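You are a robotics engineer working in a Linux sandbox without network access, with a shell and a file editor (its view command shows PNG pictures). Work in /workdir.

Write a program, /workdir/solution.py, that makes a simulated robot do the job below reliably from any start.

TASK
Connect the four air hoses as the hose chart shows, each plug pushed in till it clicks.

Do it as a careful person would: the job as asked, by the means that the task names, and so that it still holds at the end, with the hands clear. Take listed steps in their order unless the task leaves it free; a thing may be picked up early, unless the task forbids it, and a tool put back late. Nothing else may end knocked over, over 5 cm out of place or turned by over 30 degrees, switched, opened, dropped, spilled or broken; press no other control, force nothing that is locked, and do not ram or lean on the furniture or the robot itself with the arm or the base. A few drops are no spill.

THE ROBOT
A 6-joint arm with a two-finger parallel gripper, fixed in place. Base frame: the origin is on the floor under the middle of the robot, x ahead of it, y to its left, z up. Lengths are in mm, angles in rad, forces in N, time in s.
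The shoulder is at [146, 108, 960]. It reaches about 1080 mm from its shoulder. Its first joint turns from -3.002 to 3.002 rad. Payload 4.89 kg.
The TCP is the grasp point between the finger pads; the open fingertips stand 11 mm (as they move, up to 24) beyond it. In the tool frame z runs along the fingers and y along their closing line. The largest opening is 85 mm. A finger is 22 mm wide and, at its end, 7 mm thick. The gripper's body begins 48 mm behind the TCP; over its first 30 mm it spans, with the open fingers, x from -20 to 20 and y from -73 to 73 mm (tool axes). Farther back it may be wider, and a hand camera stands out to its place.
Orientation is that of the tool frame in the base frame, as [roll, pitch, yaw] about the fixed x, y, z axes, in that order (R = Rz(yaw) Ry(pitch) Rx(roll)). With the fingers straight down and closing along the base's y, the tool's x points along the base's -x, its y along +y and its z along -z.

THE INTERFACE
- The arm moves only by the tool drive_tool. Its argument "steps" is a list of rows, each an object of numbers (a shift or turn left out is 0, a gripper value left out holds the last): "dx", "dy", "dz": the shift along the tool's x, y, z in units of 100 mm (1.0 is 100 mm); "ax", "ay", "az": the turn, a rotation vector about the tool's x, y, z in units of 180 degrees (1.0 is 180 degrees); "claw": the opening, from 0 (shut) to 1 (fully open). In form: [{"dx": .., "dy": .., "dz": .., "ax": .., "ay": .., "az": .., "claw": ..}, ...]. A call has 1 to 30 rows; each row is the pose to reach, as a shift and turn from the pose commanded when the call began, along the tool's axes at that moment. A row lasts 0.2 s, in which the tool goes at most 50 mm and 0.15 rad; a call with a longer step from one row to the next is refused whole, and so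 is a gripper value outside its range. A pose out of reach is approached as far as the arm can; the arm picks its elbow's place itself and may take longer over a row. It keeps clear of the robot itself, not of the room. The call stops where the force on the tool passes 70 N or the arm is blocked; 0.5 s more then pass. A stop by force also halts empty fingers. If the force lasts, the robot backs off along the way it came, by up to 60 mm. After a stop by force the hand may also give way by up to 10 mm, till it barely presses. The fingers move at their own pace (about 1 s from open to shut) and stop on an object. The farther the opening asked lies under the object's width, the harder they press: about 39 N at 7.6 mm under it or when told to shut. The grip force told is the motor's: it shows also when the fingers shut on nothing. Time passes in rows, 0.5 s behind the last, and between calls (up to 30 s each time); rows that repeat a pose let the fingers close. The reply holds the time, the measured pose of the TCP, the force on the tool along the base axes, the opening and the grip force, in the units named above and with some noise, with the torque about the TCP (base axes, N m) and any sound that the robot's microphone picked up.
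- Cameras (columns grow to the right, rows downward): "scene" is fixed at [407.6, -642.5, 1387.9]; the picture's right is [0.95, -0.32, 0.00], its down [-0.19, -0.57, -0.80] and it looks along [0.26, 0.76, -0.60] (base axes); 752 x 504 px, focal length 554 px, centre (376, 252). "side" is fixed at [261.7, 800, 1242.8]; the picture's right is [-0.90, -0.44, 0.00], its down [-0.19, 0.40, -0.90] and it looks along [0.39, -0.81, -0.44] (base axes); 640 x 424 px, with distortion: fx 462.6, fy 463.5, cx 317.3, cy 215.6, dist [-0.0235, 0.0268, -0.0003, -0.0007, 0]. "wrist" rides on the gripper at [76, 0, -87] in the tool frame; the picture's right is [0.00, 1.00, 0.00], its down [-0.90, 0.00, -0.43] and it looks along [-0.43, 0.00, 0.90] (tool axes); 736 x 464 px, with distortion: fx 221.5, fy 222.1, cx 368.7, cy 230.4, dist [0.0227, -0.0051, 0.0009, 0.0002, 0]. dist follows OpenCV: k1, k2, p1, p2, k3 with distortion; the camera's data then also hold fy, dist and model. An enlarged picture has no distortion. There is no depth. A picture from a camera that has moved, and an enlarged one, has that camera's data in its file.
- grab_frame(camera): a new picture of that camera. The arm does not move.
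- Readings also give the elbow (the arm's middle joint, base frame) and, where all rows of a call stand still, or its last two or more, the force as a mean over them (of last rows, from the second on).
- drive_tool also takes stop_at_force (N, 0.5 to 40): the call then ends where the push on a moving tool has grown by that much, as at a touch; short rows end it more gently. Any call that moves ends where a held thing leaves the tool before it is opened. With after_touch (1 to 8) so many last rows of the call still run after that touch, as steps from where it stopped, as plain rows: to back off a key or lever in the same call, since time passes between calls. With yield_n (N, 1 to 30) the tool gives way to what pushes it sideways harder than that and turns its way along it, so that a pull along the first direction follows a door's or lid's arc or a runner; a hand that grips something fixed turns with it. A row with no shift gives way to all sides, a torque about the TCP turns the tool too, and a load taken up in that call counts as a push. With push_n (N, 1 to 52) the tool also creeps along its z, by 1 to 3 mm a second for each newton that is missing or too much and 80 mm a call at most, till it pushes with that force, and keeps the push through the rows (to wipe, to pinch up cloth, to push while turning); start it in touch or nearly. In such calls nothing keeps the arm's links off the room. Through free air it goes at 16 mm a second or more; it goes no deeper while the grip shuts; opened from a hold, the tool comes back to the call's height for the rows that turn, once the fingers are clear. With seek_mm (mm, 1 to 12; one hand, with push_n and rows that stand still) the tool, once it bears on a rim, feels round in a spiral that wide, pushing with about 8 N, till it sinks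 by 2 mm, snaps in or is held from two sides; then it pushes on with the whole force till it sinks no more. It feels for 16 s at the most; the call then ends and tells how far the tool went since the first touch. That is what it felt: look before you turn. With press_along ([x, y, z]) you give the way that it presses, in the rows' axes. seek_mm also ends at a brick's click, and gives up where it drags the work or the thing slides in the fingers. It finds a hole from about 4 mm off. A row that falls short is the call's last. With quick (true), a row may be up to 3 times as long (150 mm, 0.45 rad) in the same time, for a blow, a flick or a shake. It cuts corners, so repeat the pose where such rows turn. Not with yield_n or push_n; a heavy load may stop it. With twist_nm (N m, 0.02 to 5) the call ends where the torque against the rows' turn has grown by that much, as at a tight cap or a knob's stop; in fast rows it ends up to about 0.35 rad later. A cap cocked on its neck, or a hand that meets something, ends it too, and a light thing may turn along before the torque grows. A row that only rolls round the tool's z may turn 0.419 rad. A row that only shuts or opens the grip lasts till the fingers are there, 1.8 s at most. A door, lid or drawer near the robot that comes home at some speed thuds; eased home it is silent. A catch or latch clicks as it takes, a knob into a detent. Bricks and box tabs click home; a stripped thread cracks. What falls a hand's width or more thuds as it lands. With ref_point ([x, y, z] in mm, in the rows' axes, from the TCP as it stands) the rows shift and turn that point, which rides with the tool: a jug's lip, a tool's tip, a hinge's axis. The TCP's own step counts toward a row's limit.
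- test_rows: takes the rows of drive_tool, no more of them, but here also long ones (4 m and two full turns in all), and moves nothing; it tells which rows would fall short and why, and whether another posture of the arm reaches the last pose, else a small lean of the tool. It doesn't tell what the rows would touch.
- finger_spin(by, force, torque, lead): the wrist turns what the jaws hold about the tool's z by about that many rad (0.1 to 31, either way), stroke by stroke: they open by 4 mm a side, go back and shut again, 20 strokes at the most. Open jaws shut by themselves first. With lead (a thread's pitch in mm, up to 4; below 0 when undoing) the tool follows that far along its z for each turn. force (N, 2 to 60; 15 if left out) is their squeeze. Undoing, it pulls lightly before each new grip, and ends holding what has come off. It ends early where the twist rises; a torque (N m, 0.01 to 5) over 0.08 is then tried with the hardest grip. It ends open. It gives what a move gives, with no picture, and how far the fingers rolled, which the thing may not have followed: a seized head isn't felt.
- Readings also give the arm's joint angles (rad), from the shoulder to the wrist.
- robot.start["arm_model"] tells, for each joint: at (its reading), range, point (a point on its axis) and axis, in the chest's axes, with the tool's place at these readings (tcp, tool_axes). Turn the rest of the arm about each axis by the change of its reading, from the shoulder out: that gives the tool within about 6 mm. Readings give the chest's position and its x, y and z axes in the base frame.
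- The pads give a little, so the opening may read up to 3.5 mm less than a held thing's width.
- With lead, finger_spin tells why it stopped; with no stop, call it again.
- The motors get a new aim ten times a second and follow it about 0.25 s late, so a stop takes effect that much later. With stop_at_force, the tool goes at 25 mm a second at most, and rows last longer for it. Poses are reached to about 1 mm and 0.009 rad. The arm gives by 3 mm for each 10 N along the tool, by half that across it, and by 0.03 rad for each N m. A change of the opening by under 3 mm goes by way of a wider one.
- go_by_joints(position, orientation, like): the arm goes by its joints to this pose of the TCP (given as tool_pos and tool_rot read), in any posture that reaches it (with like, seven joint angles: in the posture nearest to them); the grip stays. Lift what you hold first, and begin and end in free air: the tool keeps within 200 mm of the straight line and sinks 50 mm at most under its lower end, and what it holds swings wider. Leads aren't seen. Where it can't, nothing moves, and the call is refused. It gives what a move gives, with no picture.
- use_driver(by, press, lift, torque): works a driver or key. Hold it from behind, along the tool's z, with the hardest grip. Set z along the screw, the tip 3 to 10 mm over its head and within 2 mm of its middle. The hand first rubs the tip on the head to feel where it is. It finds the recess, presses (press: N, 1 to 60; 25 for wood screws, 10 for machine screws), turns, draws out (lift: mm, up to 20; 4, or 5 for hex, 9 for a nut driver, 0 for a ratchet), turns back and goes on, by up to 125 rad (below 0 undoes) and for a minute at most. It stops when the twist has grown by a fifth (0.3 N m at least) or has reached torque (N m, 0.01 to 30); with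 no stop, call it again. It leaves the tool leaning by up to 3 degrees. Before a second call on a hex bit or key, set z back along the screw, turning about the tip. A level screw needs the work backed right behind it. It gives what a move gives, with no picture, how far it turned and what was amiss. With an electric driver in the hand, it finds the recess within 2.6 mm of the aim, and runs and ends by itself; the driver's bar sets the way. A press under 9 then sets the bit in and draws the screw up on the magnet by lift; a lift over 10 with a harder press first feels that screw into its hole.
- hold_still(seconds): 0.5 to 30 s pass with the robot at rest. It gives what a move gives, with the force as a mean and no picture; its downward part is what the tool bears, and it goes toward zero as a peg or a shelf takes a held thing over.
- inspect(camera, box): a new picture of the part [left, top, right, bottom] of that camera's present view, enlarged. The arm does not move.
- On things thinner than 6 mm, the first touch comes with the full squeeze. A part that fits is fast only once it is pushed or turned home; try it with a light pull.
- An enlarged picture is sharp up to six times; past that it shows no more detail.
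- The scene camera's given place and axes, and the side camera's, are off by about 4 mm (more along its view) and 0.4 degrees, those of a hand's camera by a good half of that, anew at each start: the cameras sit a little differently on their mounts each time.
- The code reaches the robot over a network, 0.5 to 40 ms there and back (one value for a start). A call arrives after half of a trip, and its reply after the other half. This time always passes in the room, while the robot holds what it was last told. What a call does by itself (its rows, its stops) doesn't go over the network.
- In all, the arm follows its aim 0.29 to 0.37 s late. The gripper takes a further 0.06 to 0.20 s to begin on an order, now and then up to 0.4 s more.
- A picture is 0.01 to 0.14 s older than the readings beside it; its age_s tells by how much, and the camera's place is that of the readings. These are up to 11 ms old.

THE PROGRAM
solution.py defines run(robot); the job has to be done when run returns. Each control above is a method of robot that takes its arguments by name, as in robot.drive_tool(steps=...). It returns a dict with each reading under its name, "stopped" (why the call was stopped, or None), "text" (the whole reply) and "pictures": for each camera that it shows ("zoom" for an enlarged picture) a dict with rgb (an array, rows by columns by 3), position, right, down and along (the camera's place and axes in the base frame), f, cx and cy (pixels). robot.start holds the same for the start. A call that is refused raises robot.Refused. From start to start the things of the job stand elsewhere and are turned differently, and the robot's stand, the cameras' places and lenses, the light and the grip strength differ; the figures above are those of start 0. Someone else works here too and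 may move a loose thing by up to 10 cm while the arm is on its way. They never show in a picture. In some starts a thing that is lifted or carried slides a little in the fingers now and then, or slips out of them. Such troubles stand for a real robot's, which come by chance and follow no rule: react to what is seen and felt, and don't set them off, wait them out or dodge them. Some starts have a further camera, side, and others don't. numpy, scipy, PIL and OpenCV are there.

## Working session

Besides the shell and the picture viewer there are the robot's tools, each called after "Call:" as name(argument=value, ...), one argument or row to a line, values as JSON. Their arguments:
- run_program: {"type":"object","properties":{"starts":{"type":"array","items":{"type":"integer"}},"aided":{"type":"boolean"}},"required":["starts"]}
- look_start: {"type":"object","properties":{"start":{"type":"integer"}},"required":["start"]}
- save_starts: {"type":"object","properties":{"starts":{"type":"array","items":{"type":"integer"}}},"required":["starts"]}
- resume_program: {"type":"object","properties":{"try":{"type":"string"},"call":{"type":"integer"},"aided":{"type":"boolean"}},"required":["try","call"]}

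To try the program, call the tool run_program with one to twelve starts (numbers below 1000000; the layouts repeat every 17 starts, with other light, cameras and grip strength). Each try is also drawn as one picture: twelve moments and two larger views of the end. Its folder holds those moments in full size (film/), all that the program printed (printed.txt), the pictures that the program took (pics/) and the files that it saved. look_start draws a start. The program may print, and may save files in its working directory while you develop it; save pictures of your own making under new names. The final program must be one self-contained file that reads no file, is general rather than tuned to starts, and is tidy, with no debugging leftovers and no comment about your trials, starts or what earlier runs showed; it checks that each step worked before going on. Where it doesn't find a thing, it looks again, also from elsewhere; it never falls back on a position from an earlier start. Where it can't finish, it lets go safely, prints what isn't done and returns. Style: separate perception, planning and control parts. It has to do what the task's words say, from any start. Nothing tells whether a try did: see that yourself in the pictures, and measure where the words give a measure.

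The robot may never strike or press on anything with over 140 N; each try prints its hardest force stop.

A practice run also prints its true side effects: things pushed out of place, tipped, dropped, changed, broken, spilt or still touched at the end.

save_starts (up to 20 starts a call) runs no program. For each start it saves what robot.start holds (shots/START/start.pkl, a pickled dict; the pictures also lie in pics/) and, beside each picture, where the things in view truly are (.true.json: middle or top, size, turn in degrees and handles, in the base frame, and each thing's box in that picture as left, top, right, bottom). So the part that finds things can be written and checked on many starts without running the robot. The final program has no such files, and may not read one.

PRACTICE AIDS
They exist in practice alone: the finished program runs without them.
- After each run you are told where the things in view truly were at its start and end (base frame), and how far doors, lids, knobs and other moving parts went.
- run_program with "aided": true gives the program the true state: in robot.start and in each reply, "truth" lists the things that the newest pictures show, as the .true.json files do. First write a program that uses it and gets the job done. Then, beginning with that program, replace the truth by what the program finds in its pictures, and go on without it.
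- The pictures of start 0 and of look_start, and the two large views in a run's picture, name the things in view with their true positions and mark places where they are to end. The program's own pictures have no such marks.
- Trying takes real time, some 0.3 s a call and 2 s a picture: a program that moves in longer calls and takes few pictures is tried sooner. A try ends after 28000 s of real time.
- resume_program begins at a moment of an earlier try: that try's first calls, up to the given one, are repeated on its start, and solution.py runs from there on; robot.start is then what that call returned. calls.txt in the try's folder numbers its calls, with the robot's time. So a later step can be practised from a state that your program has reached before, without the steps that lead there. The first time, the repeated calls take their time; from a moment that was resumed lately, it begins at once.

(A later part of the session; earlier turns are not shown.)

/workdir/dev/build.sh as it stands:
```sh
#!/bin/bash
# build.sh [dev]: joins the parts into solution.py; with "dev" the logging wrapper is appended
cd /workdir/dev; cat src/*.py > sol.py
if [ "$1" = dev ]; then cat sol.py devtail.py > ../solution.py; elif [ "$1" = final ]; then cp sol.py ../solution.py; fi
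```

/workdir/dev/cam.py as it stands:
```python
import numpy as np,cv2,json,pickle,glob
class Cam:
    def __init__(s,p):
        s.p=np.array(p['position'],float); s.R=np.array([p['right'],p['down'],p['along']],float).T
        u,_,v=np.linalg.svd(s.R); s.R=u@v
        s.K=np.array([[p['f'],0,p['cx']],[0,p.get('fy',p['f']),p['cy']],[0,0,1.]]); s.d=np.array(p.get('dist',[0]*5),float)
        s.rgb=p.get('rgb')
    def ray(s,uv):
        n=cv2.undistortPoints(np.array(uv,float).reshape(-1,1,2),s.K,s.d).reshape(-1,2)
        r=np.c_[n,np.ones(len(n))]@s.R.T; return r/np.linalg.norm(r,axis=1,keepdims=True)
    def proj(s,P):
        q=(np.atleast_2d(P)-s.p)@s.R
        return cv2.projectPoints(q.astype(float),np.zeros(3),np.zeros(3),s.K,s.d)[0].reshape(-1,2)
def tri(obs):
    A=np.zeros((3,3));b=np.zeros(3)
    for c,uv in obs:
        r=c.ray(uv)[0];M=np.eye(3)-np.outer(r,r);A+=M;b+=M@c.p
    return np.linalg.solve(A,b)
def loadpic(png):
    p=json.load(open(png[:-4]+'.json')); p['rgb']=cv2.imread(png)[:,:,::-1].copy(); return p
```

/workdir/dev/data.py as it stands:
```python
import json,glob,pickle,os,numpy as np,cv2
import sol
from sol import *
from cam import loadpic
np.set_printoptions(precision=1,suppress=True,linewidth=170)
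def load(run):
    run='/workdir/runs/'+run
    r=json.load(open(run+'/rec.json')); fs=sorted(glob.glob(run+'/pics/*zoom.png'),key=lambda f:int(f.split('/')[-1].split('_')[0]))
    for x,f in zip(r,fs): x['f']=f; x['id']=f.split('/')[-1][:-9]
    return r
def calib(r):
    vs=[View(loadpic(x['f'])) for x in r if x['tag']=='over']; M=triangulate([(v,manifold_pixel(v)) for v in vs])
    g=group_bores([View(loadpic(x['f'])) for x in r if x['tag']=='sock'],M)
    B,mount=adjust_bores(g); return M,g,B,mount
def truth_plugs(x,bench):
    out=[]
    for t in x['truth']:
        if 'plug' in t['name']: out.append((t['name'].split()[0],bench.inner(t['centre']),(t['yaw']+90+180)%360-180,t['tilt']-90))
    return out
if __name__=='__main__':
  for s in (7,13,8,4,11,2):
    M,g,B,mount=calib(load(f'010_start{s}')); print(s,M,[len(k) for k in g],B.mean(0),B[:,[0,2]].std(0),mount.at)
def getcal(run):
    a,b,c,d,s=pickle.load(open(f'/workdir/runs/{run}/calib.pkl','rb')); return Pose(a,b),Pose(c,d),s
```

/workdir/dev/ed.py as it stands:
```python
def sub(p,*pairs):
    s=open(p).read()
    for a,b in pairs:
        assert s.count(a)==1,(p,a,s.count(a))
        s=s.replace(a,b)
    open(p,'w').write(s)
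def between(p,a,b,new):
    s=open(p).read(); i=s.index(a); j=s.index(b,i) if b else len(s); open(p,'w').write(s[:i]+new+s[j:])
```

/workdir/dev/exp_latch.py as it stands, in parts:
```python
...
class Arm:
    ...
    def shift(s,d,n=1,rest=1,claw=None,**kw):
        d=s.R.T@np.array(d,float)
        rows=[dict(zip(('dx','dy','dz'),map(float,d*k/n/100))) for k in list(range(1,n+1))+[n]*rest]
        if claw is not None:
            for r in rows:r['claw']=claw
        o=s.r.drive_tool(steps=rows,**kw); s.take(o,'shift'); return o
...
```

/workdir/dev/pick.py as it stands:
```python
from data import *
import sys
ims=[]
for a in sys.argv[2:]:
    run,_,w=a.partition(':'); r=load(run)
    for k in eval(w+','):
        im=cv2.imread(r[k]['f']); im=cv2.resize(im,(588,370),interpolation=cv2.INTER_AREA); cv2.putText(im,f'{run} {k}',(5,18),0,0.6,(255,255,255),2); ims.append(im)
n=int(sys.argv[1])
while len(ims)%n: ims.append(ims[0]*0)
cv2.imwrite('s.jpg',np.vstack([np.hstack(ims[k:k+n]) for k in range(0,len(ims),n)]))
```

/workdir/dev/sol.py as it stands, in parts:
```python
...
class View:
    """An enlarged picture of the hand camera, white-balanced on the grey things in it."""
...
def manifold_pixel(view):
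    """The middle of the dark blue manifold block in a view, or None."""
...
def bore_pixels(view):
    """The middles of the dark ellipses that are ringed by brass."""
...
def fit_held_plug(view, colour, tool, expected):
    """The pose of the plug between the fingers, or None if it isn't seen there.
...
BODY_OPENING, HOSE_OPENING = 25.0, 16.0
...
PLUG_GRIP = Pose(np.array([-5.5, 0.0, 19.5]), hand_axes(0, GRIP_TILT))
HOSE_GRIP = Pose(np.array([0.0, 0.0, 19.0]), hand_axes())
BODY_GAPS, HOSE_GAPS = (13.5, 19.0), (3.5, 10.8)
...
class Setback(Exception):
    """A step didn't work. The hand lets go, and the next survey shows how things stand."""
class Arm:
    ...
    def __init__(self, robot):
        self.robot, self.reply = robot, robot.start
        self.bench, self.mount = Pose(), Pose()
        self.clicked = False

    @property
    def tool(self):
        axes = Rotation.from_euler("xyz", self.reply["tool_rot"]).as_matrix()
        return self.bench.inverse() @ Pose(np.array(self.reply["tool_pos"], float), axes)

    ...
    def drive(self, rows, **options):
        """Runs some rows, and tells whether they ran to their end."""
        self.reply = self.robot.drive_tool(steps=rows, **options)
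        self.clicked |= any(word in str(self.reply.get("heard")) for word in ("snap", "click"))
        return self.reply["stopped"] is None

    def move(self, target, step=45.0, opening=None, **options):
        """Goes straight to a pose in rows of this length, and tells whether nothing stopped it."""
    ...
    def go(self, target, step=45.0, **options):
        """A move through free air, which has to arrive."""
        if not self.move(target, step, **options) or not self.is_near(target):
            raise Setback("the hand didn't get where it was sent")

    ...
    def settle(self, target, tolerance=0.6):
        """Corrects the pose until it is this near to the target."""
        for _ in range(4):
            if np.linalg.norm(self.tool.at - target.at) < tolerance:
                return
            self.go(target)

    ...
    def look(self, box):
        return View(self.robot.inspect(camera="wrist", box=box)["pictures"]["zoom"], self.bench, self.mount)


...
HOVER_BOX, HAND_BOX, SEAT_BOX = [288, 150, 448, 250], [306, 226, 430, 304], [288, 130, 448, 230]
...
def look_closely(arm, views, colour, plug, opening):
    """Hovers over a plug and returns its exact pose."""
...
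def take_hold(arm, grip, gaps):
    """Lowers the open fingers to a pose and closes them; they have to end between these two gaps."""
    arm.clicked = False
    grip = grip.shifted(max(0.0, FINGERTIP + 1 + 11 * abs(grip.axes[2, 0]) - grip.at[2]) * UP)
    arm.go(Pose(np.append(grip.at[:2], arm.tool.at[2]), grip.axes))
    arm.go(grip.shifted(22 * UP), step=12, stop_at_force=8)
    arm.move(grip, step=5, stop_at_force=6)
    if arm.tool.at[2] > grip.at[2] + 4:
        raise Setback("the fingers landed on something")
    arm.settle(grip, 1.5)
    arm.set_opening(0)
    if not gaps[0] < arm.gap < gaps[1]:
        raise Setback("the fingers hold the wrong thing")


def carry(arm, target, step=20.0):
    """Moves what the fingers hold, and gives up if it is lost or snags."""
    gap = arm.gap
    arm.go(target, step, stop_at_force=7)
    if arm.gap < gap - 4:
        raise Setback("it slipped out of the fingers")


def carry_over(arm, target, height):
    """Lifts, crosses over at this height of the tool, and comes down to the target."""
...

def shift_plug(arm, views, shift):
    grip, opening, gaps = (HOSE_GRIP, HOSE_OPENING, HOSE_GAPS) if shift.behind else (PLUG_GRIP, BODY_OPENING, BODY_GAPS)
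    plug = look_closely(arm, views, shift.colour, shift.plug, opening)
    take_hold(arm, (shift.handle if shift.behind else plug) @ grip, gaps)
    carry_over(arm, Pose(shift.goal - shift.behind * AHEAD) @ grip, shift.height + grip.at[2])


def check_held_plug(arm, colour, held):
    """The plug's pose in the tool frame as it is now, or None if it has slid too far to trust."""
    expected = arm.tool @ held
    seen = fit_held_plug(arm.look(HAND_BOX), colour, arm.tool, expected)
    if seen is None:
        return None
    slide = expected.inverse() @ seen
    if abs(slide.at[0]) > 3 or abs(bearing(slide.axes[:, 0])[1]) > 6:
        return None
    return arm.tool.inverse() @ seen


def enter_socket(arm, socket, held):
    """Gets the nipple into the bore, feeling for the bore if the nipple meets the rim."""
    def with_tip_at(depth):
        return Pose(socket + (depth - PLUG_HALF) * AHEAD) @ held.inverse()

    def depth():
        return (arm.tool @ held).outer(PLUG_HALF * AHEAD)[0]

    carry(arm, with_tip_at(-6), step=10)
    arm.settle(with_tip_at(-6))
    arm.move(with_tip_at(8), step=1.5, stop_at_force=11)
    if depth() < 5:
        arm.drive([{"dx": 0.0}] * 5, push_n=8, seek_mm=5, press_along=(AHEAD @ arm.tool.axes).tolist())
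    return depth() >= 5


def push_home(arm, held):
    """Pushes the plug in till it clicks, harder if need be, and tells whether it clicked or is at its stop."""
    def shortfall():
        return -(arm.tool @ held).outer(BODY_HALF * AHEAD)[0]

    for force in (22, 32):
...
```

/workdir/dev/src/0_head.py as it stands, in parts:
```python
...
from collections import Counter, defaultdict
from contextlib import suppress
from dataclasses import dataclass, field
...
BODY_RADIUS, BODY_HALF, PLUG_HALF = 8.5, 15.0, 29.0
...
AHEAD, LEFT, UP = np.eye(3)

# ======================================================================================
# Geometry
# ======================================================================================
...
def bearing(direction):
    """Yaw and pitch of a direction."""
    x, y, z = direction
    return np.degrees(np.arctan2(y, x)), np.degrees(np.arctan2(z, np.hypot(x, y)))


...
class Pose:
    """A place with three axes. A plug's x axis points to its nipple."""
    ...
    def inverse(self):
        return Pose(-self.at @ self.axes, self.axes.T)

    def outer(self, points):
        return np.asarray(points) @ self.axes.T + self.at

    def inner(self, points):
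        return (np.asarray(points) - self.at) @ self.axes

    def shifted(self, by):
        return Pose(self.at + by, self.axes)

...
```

```bash
cd /workdir/dev && python - <<'E'
from ed import *
P='src/5_ctrl.py'
sub(P,('        self.clicked = False\n\n    @property','        self.clicked, self.trail = False, []\n\n    @property'),
('        return self.reply["stopped"] is None','        self.trail.append(self.tool)\n        return self.reply["stopped"] is None'),
('    arm.clicked = False\n    grip = ','    grip = '))
sub(P,('def carry(arm','''@contextmanager
def holding(arm, grip, gaps):
    """Holds something for some steps. If one fails, the thing goes back the way it came."""
    take_hold(arm, grip, gaps)
    arm.clicked, arm.trail = False, [arm.tool]
    try:
        yield
    except Setback:
        if arm.gap > gaps[0]:
            for pose in arm.trail[-2::-1]:
                arm.move(pose, step=15, stop_at_force=15)
        raise


def carry(arm'''))
between(P,'def shift_plug(','''# ======================================================================================
# The job''','''def shift_plug(arm, views, shift):
    grip, opening, gaps = (HOSE_GRIP, HOSE_OPENING, HOSE_GAPS) if shift.behind else (PLUG_GRIP, BODY_OPENING, BODY_GAPS)
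    plug = look_closely(arm, views, shift.colour, shift.plug, opening)
    with holding(arm, (shift.handle if shift.behind else plug) @ grip, gaps):
        carry_over(arm, Pose(shift.goal - shift.behind * AHEAD) @ grip, shift.height + grip.at[2])


def check_held_plug(arm, colour, held):
    """The plug's pose in the tool frame as it is now. It mustn't have slid far."""
    expected = arm.tool @ held
    seen = fit_held_plug(arm.look(HAND_BOX), colour, arm.tool, expected)
    if seen is None:
        raise Setback("the plug isn't seen between the fingers")
    slide = expected.inverse() @ seen
    if abs(slide.at[0]) > 3 or abs(bearing(slide.axes[:, 0])[1]) > 6:
        raise Setback("the plug has slid in the fingers")
    return arm.tool.inverse() @ seen


def enter_socket(arm, socket, held):
    """Gets the nipple into the bore, feeling for the bore if the nipple meets the rim."""
    def with_tip_at(depth):
        return Pose(socket + (depth - PLUG_HALF) * AHEAD) @ held.inverse()

    def entered():
        return (arm.tool @ held).outer(PLUG_HALF * AHEAD)[0] >= 5

    carry(arm, with_tip_at(-6), step=10)
    arm.settle(with_tip_at(-6))
    arm.move(with_tip_at(8), step=1.5, stop_at_force=11)
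    if not entered():
        arm.drive([{"dx": 0.0}] * 5, push_n=8, seek_mm=5, press_along=(AHEAD @ arm.tool.axes).tolist())
    if not entered():
        raise Setback("the nipple didn't find the bore")


def push_home(arm, held):
    """Pushes the plug in till it clicks, harder if need be. Without a click it has to be at its stop."""
    def shortfall():
        return -(arm.tool @ held).outer(BODY_HALF * AHEAD)[0]

    for force in (22, 32):
        arm.move(arm.tool.shifted((shortfall() + 10) * AHEAD), step=1.5, stop_at_force=force)
        if arm.clicked:
            return
    if shortfall() > 3.5:
        raise Setback("the plug doesn't go home")


def connect_plug(arm, views, connect, socket):
    plug = look_closely(arm, views, connect.colour, connect.plug, BODY_OPENING)
    with holding(arm, plug @ PLUG_GRIP, BODY_GAPS):
        held = Pose(arm.tool.inner(plug.at) * [1, 0, 1], PLUG_GRIP.inverse().axes)  # the fingers centre it
        carry_over(arm, Pose(socket - 65 * AHEAD) @ held.inverse(), connect.height + PLUG_GRIP.at[2])
        held = check_held_plug(arm, connect.colour, held)
        enter_socket(arm, socket, held)
        push_home(arm, held)


def reseat_plug(arm, socket, gap):
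    """Grips a plug that stands out from its socket and pushes it home."""
    plug = Pose(socket - (BODY_HALF + gap) * AHEAD)
    arm.go((plug @ PLUG_GRIP).shifted(60 * UP), opening=BODY_OPENING)
    with holding(arm, plug @ PLUG_GRIP, BODY_GAPS):
        push_home(arm, arm.tool.inverse() @ plug)


''')
sub('src/0_head.py',('import suppress','import contextmanager, suppress'))
E
./build.sh dev; python -m pyflakes sol.py 2>&1 | head; python -c "import sol"
```

```text
python3.13: No module named pyflakes
```

Call:
run_program(
  starts=[41,44,34,37,35,36,38,39,42,43,46,48],
  aided=true,
)

```text
start 41: the program ran to its end; ended at 956 s after 570 calls; force stops 0; side effects: none; picture: runs/013_start41/film.png
truly, at the start (base frame, mm): blue air hose middle [601.0, 335.0, 744.0]; blue hose plug middle [729.0, 321.0, 748.0], turned -124.0 degrees; blue hose plug middle [662.0, 221.0, 748.0], turned -124.0 degrees; yellow air hose middle [608.0, 16.0, 749.0]; yellow hose plug middle [677.0, 129.0, 749.0], turned -57.0 degrees; yellow hose plug middle [741.0, 9.0, 749.0], turned -68.0 degrees; red air hose middle [598.0, 18.0, 744.0]; red hose plug middle [719.0, 71.0, 748.0], turned -92.0 degrees; red hose plug middle [704.0, -43.0, 748.0], turned -89.0 degrees; green air hose middle [589.0, -137.0, 744.0]; green hose plug middle [710.0, -92.0, 748.0], turned -98.0 degrees; green hose plug middle [694.0, -211.0, 748.0], turned -98.0 degrees
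truly, at the end (base frame, mm): blue air hose middle [696.0, 298.0, 772.0]; blue hose plug middle [798.0, 415.0, 785.0], turned -90.0 degrees; blue hose plug middle [798.0, 180.0, 785.0], turned -91.0 degrees; yellow air hose middle [689.0, 215.0, 767.0]; yellow hose plug middle [798.0, 300.0, 785.0], turned -90.0 degrees; yellow hose plug middle [798.0, 130.0, 785.0], turned -90.0 degrees; red air hose middle [689.0, -5.0, 767.0]; red hose plug middle [798.0, 80.0, 785.0], turned -90.0 degrees; red hose plug middle [798.0, -90.0, 785.0], turned -90.0 degrees; green air hose middle [696.0, -87.0, 772.0]; green hose plug middle [798.0, 30.0, 785.0], turned -89.0 degrees; green hose plug middle [798.0, -205.0, 785.0], turned -91.0 degrees
All four hoses are connected.
b295 b205 y85 y25 b382 b265 y160 y40 g-378 g-265 [3]* y135 [4]* r-135 [0]* [2]* [1]* [7]* [5]* [6]* | -0.9 -1.2 -0.6 -0.5 -0.5 -0.6 -0.2 -0.3 t=1128

start 44: the program ran to its end; ended at 756 s after 446 calls; force stops 0; side effects: none; picture: runs/013_start44/film.png
truly, at the start (base frame, mm): blue air hose middle [504.0, 491.0, 744.0]; blue hose plug middle [614.0, 559.0, 748.0], turned -86.0 degrees; blue hose plug middle [622.0, 439.0, 748.0], turned -86.0 degrees; yellow air hose middle [564.0, 301.0, 744.0]; yellow hose plug middle [670.0, 376.0, 748.0], turned -83.0 degrees; yellow hose plug middle [685.0, 257.0, 748.0], turned -83.0 degrees; red air hose middle [552.0, 160.0, 744.0]; red hose plug middle [666.0, 218.0, 748.0], turned -91.0 degrees; red hose plug middle [665.0, 98.0, 748.0], turned -91.0 degrees; green air hose middle [515.0, -52.0, 744.0]; green hose plug middle [637.0, -12.0, 748.0], turned -99.0 degrees; green hose plug middle [617.0, -130.0, 748.0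], turned -99.0 degrees
truly, at the end (base frame, mm): blue air hose middle [646.0, 398.0, 772.0]; blue hose plug middle [748.0, 514.0, 785.0], turned -89.0 degrees; blue hose plug middle [748.0, 280.0, 785.0], turned -91.0 degrees; yellow air hose middle [639.0, 315.0, 767.0]; yellow hose plug middle [748.0, 400.0, 785.0], turned -90.0 degrees; yellow hose plug middle [748.0, 230.0, 785.0], turned -90.0 degrees; red air hose middle [639.0, 95.0, 767.0]; red hose plug middle [748.0, 180.0, 785.0], turned -90.0 degrees; red hose plug middle [748.0, 10.0, 785.0], turned -90.0 degrees; green air hose middle [646.0, 12.0, 772.0]; green hose plug middle [748.0, 130.0, 785.0], turned -89.0 degrees; green hose plug middle [748.0, -105.0, 785.0], turned -90.0 degrees
All four hoses are connected.
b265 r-160 r-40 g-385 g-265 [3]* y135 [4]* r-135 [0]* [2]* [1]* [7]* [5]* [6]* | -0.6 -0.8 -0.7 -0.5 -0.8 -0.8 -0.6 -0.8 t=930

start 34: the program ran to its end; ended at 743 s after 448 calls; force stops 0; side effects: none; picture: runs/013_start34/film.png
truly, at the start (base frame, mm): blue air hose middle [500.0, 274.0, 744.0]; blue hose plug middle [571.0, 382.0, 748.0], turned -61.0 degrees; blue hose plug middle [629.0, 277.0, 748.0], turned -61.0 degrees; yellow air hose middle [552.0, 85.0, 746.0]; yellow hose plug middle [675.0, 84.0, 748.0], turned -120.0 degrees; yellow hose plug middle [637.0, -8.0, 749.0], turned -111.0 degrees; red air hose middle [571.0, -29.0, 744.0]; red hose plug middle [687.0, 23.0, 748.0], turned -94.0 degrees; red hose plug middle [683.0, -97.0, 748.0], turned -94.0 degrees; green air hose middle [493.0, -182.0, 744.0]; green hose plug middle [613.0, -136.0, 748.0], turned -97.0 degrees; green hose plug middle [599.0, -256.0, 748.0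], turned -97.0 degrees
truly, at the end (base frame, mm): blue air hose middle [646.0, 248.0, 772.0]; blue hose plug middle [748.0, 365.0, 785.0], turned -90.0 degrees; blue hose plug middle [748.0, 130.0, 785.0], turned -90.0 degrees; yellow air hose middle [639.0, 165.0, 767.0]; yellow hose plug middle [748.0, 250.0, 785.0], turned -90.0 degrees; yellow hose plug middle [748.0, 80.0, 785.0], turned -90.0 degrees; red air hose middle [639.0, -55.0, 766.0]; red hose plug middle [748.0, 30.0, 785.0], turned -90.0 degrees; red hose plug middle [748.0, -140.0, 785.0], turned -90.0 degrees; green air hose middle [646.0, -138.0, 772.0]; green hose plug middle [748.0, -20.0, 785.0], turned -89.0 degrees; green hose plug middle [748.0, -255.0, 785.0], turned -90.0 degrees
All four hoses are connected.
y117 y29 b385 b265 g-372 g-265 [3]* y135 [4]* [0]* [2]* [1]* [7]* [5]* [6]* | -1.0 -0.8 -0.9 -0.8 -0.7 -0.6 -0.7 -0.8 t=944

start 37: the program ran to its end; ended at 941 s after 561 calls; force stops 0; side effects: none; picture: runs/013_start37/film.png
truly, at the start (base frame, mm): blue air hose middle [538.0, 379.0, 744.0]; blue hose plug middle [663.0, 410.0, 748.0], turned -104.0 degrees; blue hose plug middle [635.0, 294.0, 748.0], turned -104.0 degrees; yellow air hose middle [605.0, 135.0, 746.0]; yellow hose plug middle [725.0, 140.0, 748.0], turned -120.0 degrees; yellow hose plug middle [691.0, 31.0, 749.0], turned -116.0 degrees; red air hose middle [597.0, 26.0, 746.0]; red hose plug middle [717.0, 85.0, 748.0], turned -90.0 degrees; red hose plug middle [703.0, -29.0, 750.0], turned -84.0 degrees; green air hose middle [539.0, -90.0, 747.0]; green hose plug middle [665.0, -101.0, 749.0], turned -125.0 degrees; green hose plug middle [605.0, -199.0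, 748.0], turned -119.0 degrees
truly, at the end (base frame, mm): blue air hose middle [696.0, 298.0, 772.0]; blue hose plug middle [798.0, 415.0, 785.0], turned -89.0 degrees; blue hose plug middle [798.0, 181.0, 785.0], turned -91.0 degrees; yellow air hose middle [689.0, 215.0, 768.0]; yellow hose plug middle [798.0, 300.0, 785.0], turned -90.0 degrees; yellow hose plug middle [798.0, 130.0, 785.0], turned -90.0 degrees; red air hose middle [689.0, -5.0, 767.0]; red hose plug middle [798.0, 80.0, 785.0], turned -90.0 degrees; red hose plug middle [798.0, -90.0, 785.0], turned -90.0 degrees; green air hose middle [696.0, -88.0, 772.0]; green hose plug middle [798.0, 30.0, 785.0], turned -89.0 degrees; green hose plug middle [798.0, -205.0, 785.0], turned -91.0 degrees
All four hoses are connected.
b211 y105 y31 r-258 g-389 gh-313 b385 b265 [3]* y135 [4]* r-135 [0]* [2]* [1]* r-135 [7]* gh-228 [5]* [6]* | -0.4 -0.6 -0.4 -0.5 -1.0 -1.2 -1.2 -1.6 t=1101

start 35: the program ran to its end; ended at 623 s after 382 calls; force stops 0; side effects: none; picture: runs/013_start35/film.png
truly, at the start (base frame, mm): blue air hose middle [511.0, 469.0, 744.0]; blue hose plug middle [639.0, 470.0, 748.0], turned -117.0 degrees; blue hose plug middle [585.0, 363.0, 748.0], turned -117.0 degrees; yellow air hose middle [527.0, 263.0, 744.0]; yellow hose plug middle [650.0, 304.0, 748.0], turned -99.0 degrees; yellow hose plug middle [630.0, 185.0, 748.0], turned -99.0 degrees; red air hose middle [533.0, 27.0, 744.0]; red hose plug middle [627.0, 115.0, 748.0], turned -75.0 degrees; red hose plug middle [659.0, -1.0, 748.0], turned -75.0 degrees; green air hose middle [578.0, -224.0, 744.0]; green hose plug middle [658.0, -123.0, 748.0], turned -66.0 degrees; green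 hose plug middle [707.0, -233.0, 748.0], turned -66.0 degrees
truly, at the end (base frame, mm): blue air hose middle [646.0, 347.0, 772.0]; blue hose plug middle [748.0, 464.0, 785.0], turned -89.0 degrees; blue hose plug middle [748.0, 230.0, 785.0], turned -91.0 degrees; yellow air hose middle [639.0, 265.0, 767.0]; yellow hose plug middle [748.0, 350.0, 785.0], turned -90.0 degrees; yellow hose plug middle [748.0, 180.0, 785.0], turned -90.0 degrees; red air hose middle [639.0, 45.0, 767.0]; red hose plug middle [748.0, 130.0, 785.0], turned -90.0 degrees; red hose plug middle [748.0, -40.0, 785.0], turned -90.0 degrees; green air hose middle [646.0, -38.0, 772.0]; green hose plug middle [748.0, 80.0, 785.0], turned -89.0 degrees; green hose plug middle [748.0, -155.0, 785.0], turned -91.0 degrees
All four hoses are connected.
b385 b265 [3]* y135 [4]* r-135 [0]* [2]* [1]* [7]* [5]* [6]* | -1.0 -1.0 -0.9 -0.6 -0.8 -0.8 -0.9 -0.9 t=789

start 36: the program ran to its end; ended at 807 s after 493 calls; force stops 0; side effects: none; picture: runs/013_start36/film.png
truly, at the start (base frame, mm): blue air hose middle [424.0, 403.0, 746.0]; blue hose plug middle [541.0, 461.0, 748.0], turned -91.0 degrees; blue hose plug middle [535.0, 326.0, 749.0], turned -99.0 degrees; yellow air hose middle [502.0, 334.0, 744.0]; yellow hose plug middle [617.0, 392.0, 748.0], turned -92.0 degrees; yellow hose plug middle [614.0, 272.0, 748.0], turned -90.0 degrees; red air hose middle [477.0, 82.0, 744.0]; red hose plug middle [537.0, 196.0, 748.0], turned -56.0 degrees; red hose plug middle [605.0, 97.0, 748.0], turned -56.0 degrees; green air hose middle [499.0, -62.0, 744.0]; green hose plug middle [624.0, -34.0, 748.0], turned -105.0 degrees; green hose plug middle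 [593.0, -150.0, 748.0], turned -105.0 degrees
truly, at the end (base frame, mm): blue air hose middle [595.0, 398.0, 772.0]; blue hose plug middle [698.0, 514.0, 785.0], turned -88.0 degrees; blue hose plug middle [698.0, 281.0, 785.0], turned -91.0 degrees; yellow air hose middle [589.0, 315.0, 768.0]; yellow hose plug middle [698.0, 400.0, 785.0], turned -90.0 degrees; yellow hose plug middle [698.0, 230.0, 785.0], turned -90.0 degrees; red air hose middle [589.0, 95.0, 768.0]; red hose plug middle [698.0, 180.0, 785.0], turned -90.0 degrees; red hose plug middle [698.0, 10.0, 785.0], turned -90.0 degrees; green air hose middle [596.0, 13.0, 772.0]; green hose plug middle [698.0, 130.0, 785.0], turned -89.0 degrees; green hose plug middle [698.0, -104.0, 785.0], turned -91.0 degrees
All four hoses are connected.
b300 b241 b385 b265 r-160 r-40 g-265 [3]* y135 [4]* r-135 [0]* [2]* [1]* [7]* [5]* [6]* | -0.0 -0.2 -0.3 -0.3 -0.6 -0.9 -1.0 -0.7 t=1012

start 38: the program ran to its end; ended at 818 s after 487 calls; force stops 0; side effects: none; picture: runs/013_start38/film.png
truly, at the start (base frame, mm): blue air hose middle [525.0, 383.0, 744.0]; blue hose plug middle [649.0, 419.0, 748.0], turned -102.0 degrees; blue hose plug middle [625.0, 301.0, 748.0], turned -102.0 degrees; yellow air hose middle [505.0, 172.0, 746.0]; yellow hose plug middle [641.0, 181.0, 748.0], turned -113.0 degrees; yellow hose plug middle [565.0, 50.0, 749.0], turned -128.0 degrees; red air hose middle [563.0, 77.0, 744.0]; red hose plug middle [685.0, 111.0, 748.0], turned -103.0 degrees; red hose plug middle [663.0, -8.0, 748.0], turned -103.0 degrees; green air hose middle [538.0, -269.0, 744.0]; green hose plug middle [646.0, -199.0, 748.0], turned -85.0 degrees; green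 hose plug middle [657.0, -319.0, 748.0], turned -85.0 degrees
truly, at the end (base frame, mm): blue air hose middle [645.0, 248.0, 772.0]; blue hose plug middle [748.0, 365.0, 785.0], turned -89.0 degrees; blue hose plug middle [748.0, 131.0, 785.0], turned -91.0 degrees; yellow air hose middle [639.0, 165.0, 767.0]; yellow hose plug middle [748.0, 250.0, 785.0], turned -90.0 degrees; yellow hose plug middle [748.0, 80.0, 785.0], turned -90.0 degrees; red air hose middle [639.0, -55.0, 767.0]; red hose plug middle [748.0, 30.0, 785.0], turned -90.0 degrees; red hose plug middle [748.0, -140.0, 785.0], turned -89.0 degrees; green air hose middle [646.0, -137.0, 772.0]; green hose plug middle [748.0, -20.0, 785.0], turned -89.0 degrees; green hose plug middle [748.0, -254.0, 785.0], turned -91.0 degrees
All four hoses are connected.
b426 b315 y174 y135 r-126 r-40 [3]!tflos [3]* y135 [4]* r-135 [0]* [2]* [1]* [7]* [5]* [6]* | -0.4 -0.6 -0.5 -0.5 -0.7 -0.7 -0.5 -0.7 t=970

start 39: the program ran to its end; ended at 865 s after 516 calls; force stops 0; side effects: none; picture: runs/013_start39/film.png
truly, at the start (base frame, mm): blue air hose middle [565.0, 357.0, 742.0]; blue hose plug middle [686.0, 404.0, 748.0], turned -96.0 degrees; blue hose plug middle [672.0, 287.0, 749.0], turned -96.0 degrees; yellow air hose middle [666.0, 243.0, 744.0]; yellow hose plug middle [765.0, 325.0, 748.0], turned -78.0 degrees; yellow hose plug middle [790.0, 208.0, 748.0], turned -78.0 degrees; red air hose middle [636.0, 35.0, 744.0]; red hose plug middle [703.0, 145.0, 748.0], turned -59.0 degrees; red hose plug middle [765.0, 41.0, 748.0], turned -59.0 degrees; green air hose middle [635.0, -128.0, 744.0]; green hose plug middle [726.0, -37.0, 748.0], turned -73.0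 degrees; green hose plug middle [762.0, -152.0, 748.0], turned -73.0 degrees
truly, at the end (base frame, mm): blue air hose middle [746.0, 348.0, 772.0]; blue hose plug middle [848.0, 464.0, 785.0], turned -89.0 degrees; blue hose plug middle [848.0, 230.0, 785.0], turned -91.0 degrees; yellow air hose middle [739.0, 265.0, 767.0]; yellow hose plug middle [848.0, 350.0, 785.0], turned -90.0 degrees; yellow hose plug middle [848.0, 180.0, 785.0], turned -90.0 degrees; red air hose middle [739.0, 45.0, 767.0]; red hose plug middle [848.0, 130.0, 785.0], turned -90.0 degrees; red hose plug middle [848.0, -40.0, 785.0], turned -90.0 degrees; green air hose middle [746.0, -38.0, 772.0]; green hose plug middle [848.0, 80.0, 785.0], turned -89.0 degrees; green hose plug middle [848.0, -155.0, 785.0], turned -91.0 degrees
All four hoses are connected.
b312 b221 b385 b265 g-220 r-160 r-40 g-385 g-265 [3]* [4]* r-135 [0]* [2]* [1]* [7]* [5]* [6]* | -0.4 -0.3 -0.5 -0.5 -0.9 -0.8 -0.8 -1.1 t=1008

start 42: the program ran to its end; ended at 626 s after 388 calls; force stops 0; side effects: none; picture: runs/013_start42/film.png
truly, at the start (base frame, mm): blue air hose middle [573.0, 413.0, 744.0]; blue hose plug middle [659.0, 509.0, 748.0], turned -70.0 degrees; blue hose plug middle [701.0, 396.0, 748.0], turned -70.0 degrees; yellow air hose middle [515.0, 251.0, 744.0]; yellow hose plug middle [638.0, 288.0, 748.0], turned -101.0 degrees; yellow hose plug middle [615.0, 171.0, 748.0], turned -101.0 degrees; red air hose middle [532.0, 92.0, 744.0]; red hose plug middle [659.0, 115.0, 748.0], turned -108.0 degrees; red hose plug middle [623.0, 1.0, 748.0], turned -107.0 degrees; green air hose middle [558.0, -131.0, 744.0]; green hose plug middle [685.0, -114.0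, 748.0], turned -110.0 degrees; green hose plug middle [644.0, -227.0, 748.0], turned -110.0 degrees
truly, at the end (base frame, mm): blue air hose middle [646.0, 347.0, 772.0]; blue hose plug middle [748.0, 464.0, 785.0], turned -88.0 degrees; blue hose plug middle [748.0, 230.0, 785.0], turned -90.0 degrees; yellow air hose middle [639.0, 265.0, 767.0]; yellow hose plug middle [748.0, 350.0, 785.0], turned -89.0 degrees; yellow hose plug middle [748.0, 180.0, 785.0], turned -90.0 degrees; red air hose middle [639.0, 45.0, 767.0]; red hose plug middle [748.0, 130.0, 785.0], turned -90.0 degrees; red hose plug middle [748.0, -40.0, 785.0], turned -90.0 degrees; green air hose middle [646.0, -37.0, 772.0]; green hose plug middle [748.0, 80.0, 785.0], turned -90.0 degrees; green hose plug middle [748.0, -154.0, 785.0], turned -92.0 degrees
All four hoses are connected.
b265 y40 [3]* y135 [4]* r-135 [0]* [2]* [1]* [7]~* [5]* [6]* | -0.3 -0.3 -0.5 -0.9 -0.8 -1.0 -1.0 -1.0 t=820

start 43: the program ran to its end; ended at 55 s after 52 calls; force stops 0; side effects: none; picture: runs/013_start43/film.png
truly, at the start (base frame, mm): blue air hose middle [671.0, 289.0, 744.0]; blue hose plug middle [729.0, 404.0, 748.0], turned -54.0 degrees; blue hose plug middle [799.0, 307.0, 748.0], turned -54.0 degrees; yellow air hose middle [703.0, 70.0, 744.0]; yellow hose plug middle [769.0, 180.0, 748.0], turned -61.0 degrees; yellow hose plug middle [832.0, 78.0, 748.0], turned -57.0 degrees; red air hose middle [685.0, -95.0, 744.0]; red hose plug middle [777.0, -20.0, 748.0], turned -80.0 degrees; red hose plug middle [811.0, -103.0, 748.0], turned -69.0 degrees; green air hose middle [711.0, -257.0, 744.0]; green hose plug middle [807.0, -172.0, 748.0], turned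 -76.0 degrees; green hose plug middle [836.0, -288.0, 748.0], turned -76.0 degrees
truly, at the end (base frame, mm): blue air hose middle [671.0, 289.0, 744.0]; blue hose plug middle [729.0, 404.0, 748.0], turned -54.0 degrees; blue hose plug middle [799.0, 307.0, 748.0], turned -54.0 degrees; yellow air hose middle [703.0, 70.0, 744.0]; yellow hose plug middle [769.0, 180.0, 748.0], turned -61.0 degrees; yellow hose plug middle [832.0, 78.0, 748.0], turned -57.0 degrees; red air hose middle [685.0, -95.0, 744.0]; red hose plug middle [777.0, -20.0, 748.0], turned -80.0 degrees; red hose plug middle [811.0, -103.0, 748.0], turned -69.0 degrees; green air hose middle [711.0, -257.0, 744.0]; green hose plug middle [807.0, -172.0, 748.0], turned -76.0 degrees; green hose plug middle [836.0, -288.0, 748.0], turned -76.0 degrees; gold heel piece middle [578.0, -603.0, 754.0], turned -90.0 degrees
Not done: the sockets weren't found, so no hose is connected.
 t=88

start 46: the program ran to its end; ended at 655 s after 399 calls; force stops 0; side effects: none; picture: runs/013_start46/film.png
truly, at the start (base frame, mm): blue air hose middle [571.0, 445.0, 744.0]; blue hose plug middle [677.0, 517.0, 748.0], turned -84.0 degrees; blue hose plug middle [691.0, 398.0, 748.0], turned -84.0 degrees; yellow air hose middle [592.0, 275.0, 744.0]; yellow hose plug middle [712.0, 322.0, 748.0], turned -96.0 degrees; yellow hose plug middle [699.0, 203.0, 748.0], turned -96.0 degrees; red air hose middle [584.0, 75.0, 744.0]; red hose plug middle [702.0, 124.0, 748.0], turned -94.0 degrees; red hose plug middle [693.0, 5.0, 748.0], turned -97.0 degrees; green air hose middle [582.0, -66.0, 744.0]; green hose plug middle [713.0, -71.0, 748.0], turned -118.0 degrees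; green hose plug middle [651.0, -174.0, 748.0], turned -120.0 degrees
truly, at the end (base frame, mm): blue air hose middle [696.0, 347.0, 772.0]; blue hose plug middle [798.0, 464.0, 785.0], turned -89.0 degrees; blue hose plug middle [798.0, 230.0, 785.0], turned -91.0 degrees; yellow air hose middle [689.0, 265.0, 767.0]; yellow hose plug middle [798.0, 350.0, 785.0], turned -90.0 degrees; yellow hose plug middle [798.0, 180.0, 785.0], turned -90.0 degrees; red air hose middle [689.0, 45.0, 768.0]; red hose plug middle [798.0, 130.0, 785.0], turned -90.0 degrees; red hose plug middle [798.0, -40.0, 785.0], turned -90.0 degrees; green air hose middle [696.0, -37.0, 772.0]; green hose plug middle [798.0, 80.0, 785.0], turned -90.0 degrees; green hose plug middle [798.0, -155.0, 785.0], turned -91.0 degrees
All four hoses are connected.
b265 g-385 g-265 [3]* y135 [4]* r-135 [0]* [2]* [1]* [7]* [5]* [6]* | -0.8 -0.6 -0.6 -0.4 -0.5 -0.8 -0.6 -0.8 t=841

start 48: the program ran to its end; ended at 799 s after 475 calls; force stops 0; side effects: none; picture: runs/013_start48/film.png
truly, at the start (base frame, mm): blue air hose middle [537.0, 471.0, 744.0]; blue hose plug middle [619.0, 570.0, 748.0], turned -67.0 degrees; blue hose plug middle [666.0, 459.0, 748.0], turned -67.0 degrees; yellow air hose middle [597.0, 328.0, 744.0]; yellow hose plug middle [701.0, 408.0, 748.0], turned -80.0 degrees; yellow hose plug middle [718.0, 289.0, 748.0], turned -80.0 degrees; red air hose middle [576.0, 224.0, 746.0]; red hose plug middle [661.0, 323.0, 749.0], turned -66.0 degrees; red hose plug middle [700.0, 217.0, 748.0], turned -64.0 degrees; green air hose middle [571.0, -57.0, 744.0]; green hose plug middle [667.0, 29.0, 748.0], turned -76.0 degrees; green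 hose plug middle [696.0, -88.0, 748.0], turned -76.0 degrees
truly, at the end (base frame, mm): blue air hose middle [696.0, 448.0, 772.0]; blue hose plug middle [798.0, 564.0, 785.0], turned -88.0 degrees; blue hose plug middle [798.0, 330.0, 785.0], turned -91.0 degrees; yellow air hose middle [689.0, 365.0, 768.0]; yellow hose plug middle [798.0, 450.0, 785.0], turned -90.0 degrees; yellow hose plug middle [798.0, 280.0, 785.0], turned -90.0 degrees; red air hose middle [689.0, 145.0, 767.0]; red hose plug middle [798.0, 230.0, 785.0], turned -90.0 degrees; red hose plug middle [798.0, 60.0, 785.0], turned -90.0 degrees; green air hose middle [696.0, 62.0, 772.0]; green hose plug middle [798.0, 180.0, 785.0], turned -89.0 degrees; green hose plug middle [798.0, -55.0, 785.0], turned -91.0 degrees
All four hoses are connected.
r-112 r-41 b384 b265 g-385 g-265 [3]* y135 [4]* r-135 [0]* [2]* [1]* [7]* [5]* [6]* | -0.4 -0.3 -0.7 -0.3 -0.4 -0.5 -0.3 -0.3 t=983
```

```bash
cd /workdir/dev && cat ../runs/013_start43/log.txt | cut -c1-200 | head -20; python - <<'E'
from data import *
r=load('013_start43'); print([x['tag'] for x in r])
for x in r:
    if x['tag']=='over': v=View(loadpic(x['f'])); print(v.camera.at,manifold_pixel(v))
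    else: v=View(loadpic(x['f'])); print(np.array(x['p']),len(bore_pixels(v)),end='; ')
E
python pick.py 3 013_start43:0,1,2,3,4,5,6,7,8; grep -B8 -A3 SETBACK ../runs/013_start38/log.txt | cut -c1-220
```

```text
groups [2, 3, 2, 4, 2, 3, 2, 2, 2]
groups [3, 2, 6, 31, 2, 4, 3, 4]
groups [5, 3, 9, 56, 4, 2, 6]
bench [0. 0. 0.] (np.float64(0.0), np.float64(0.0)) [0. 0. 0.] None
['over', 'over', 'sock', 'sock', 'sock', 'sock', 'sock', 'sock', 'sock', 'sock', 'sock', 'sock', 'sock', 'sock', 'sock', 'sock', 'sock', 'sock', 'sock', 'sock', 'sock', 'sock', 'sock', 'sock', 'sock', 'sock']
[ 472.4  -20.8 1042.1] [398.2 265.9]
[ 475.   300.3 1041.3] [244.5 265. ]
[784.1 328.2 869.7] 2; [786.6 296.9 880.2] 2; [775.9 145.6 871. ] 5; [781.2  84.4 874.1] 3; [781.   -3.4 874.6] 5; [775.8 -63.7 870.9] 4; [ 784.2 -214.3  880. ] 3; [ 786.7 -250.1  870.5] 2; [ 784.9 -250.3  870.3] 4; [ 786.7 -214.7  880.8] 1; [775.9 -62.7 868.7] 5; [780.7  -5.6 876.4] 6; [781.7  85.7 874.1] 5; [776.  144.7 870.8] 5; [783.8 297.5 879.7] 3; [787.2 329.1 870.8] 2; [760.6 329.7 870. ] 3; [760.2 294.9 879.9] 3; [751.3 146.  871.3] 4; [756.8  85.5 874.6] 5; [756.2  -6.8 874.7] 3; [749.8 -63.2 869.4] 6; [ 760.  -213.8  881.3] 3; [ 761.6 -250.8  870.9] 2;     263.3 [-124.3  -41.7  122.6] [0.2, -0.7, 0.1] 25.7   
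SCENE 52 b[(-112,428,6),(-114,314,8)]y[(-117,166,8),(-112,134,8)]r[(-114,-40,8),(-112,-128,8)]g[(-114,-254,8),(-104,-374,8)] []
CONNECT yellow [-112.   134.3    8.5] manifold 1 45
    282.4 [-115.5  132.3   95. ] [0.6, 0.4, -0.3] 25.5   
  lying 58 [-112.   134.3    8.5] [4. 0.] -> [-114.6  134.5    8.5] [4.3 0.7] TRUE [-114.8  134.2    7.2] yaw 4.0 pitch 0
    286.1 [-120.9  133.9   95.5] [0.1, 1.0, -0.4] 25.5   
    288.7 [-122.7  134.3   49.9] [1.6, 0.5, -0.5] 25.5   
    290.5 [-119.1  134.    33. ] [0.4, 0.2, -0.4] 25.5  stopped in row 6: the force on the tool changed by as much as was asked; the commanded pose now lies on the ro 
  SETBACK the fingers landed on something
    292.1 [-125.   133.7  126. ] [0.4, 0.3, 0.2] 25.5   
SCENE 59 b[(-112,428,6),(-114,314,8)]y[(-118,168,8),(-114,134,8)]r[(-114,-40,8),(-112,-127,8)]g[(-114,-254,8),(-104,-374,8)] []
CONNECT yellow [-114.   134.1    8.5] manifold 1 45
```

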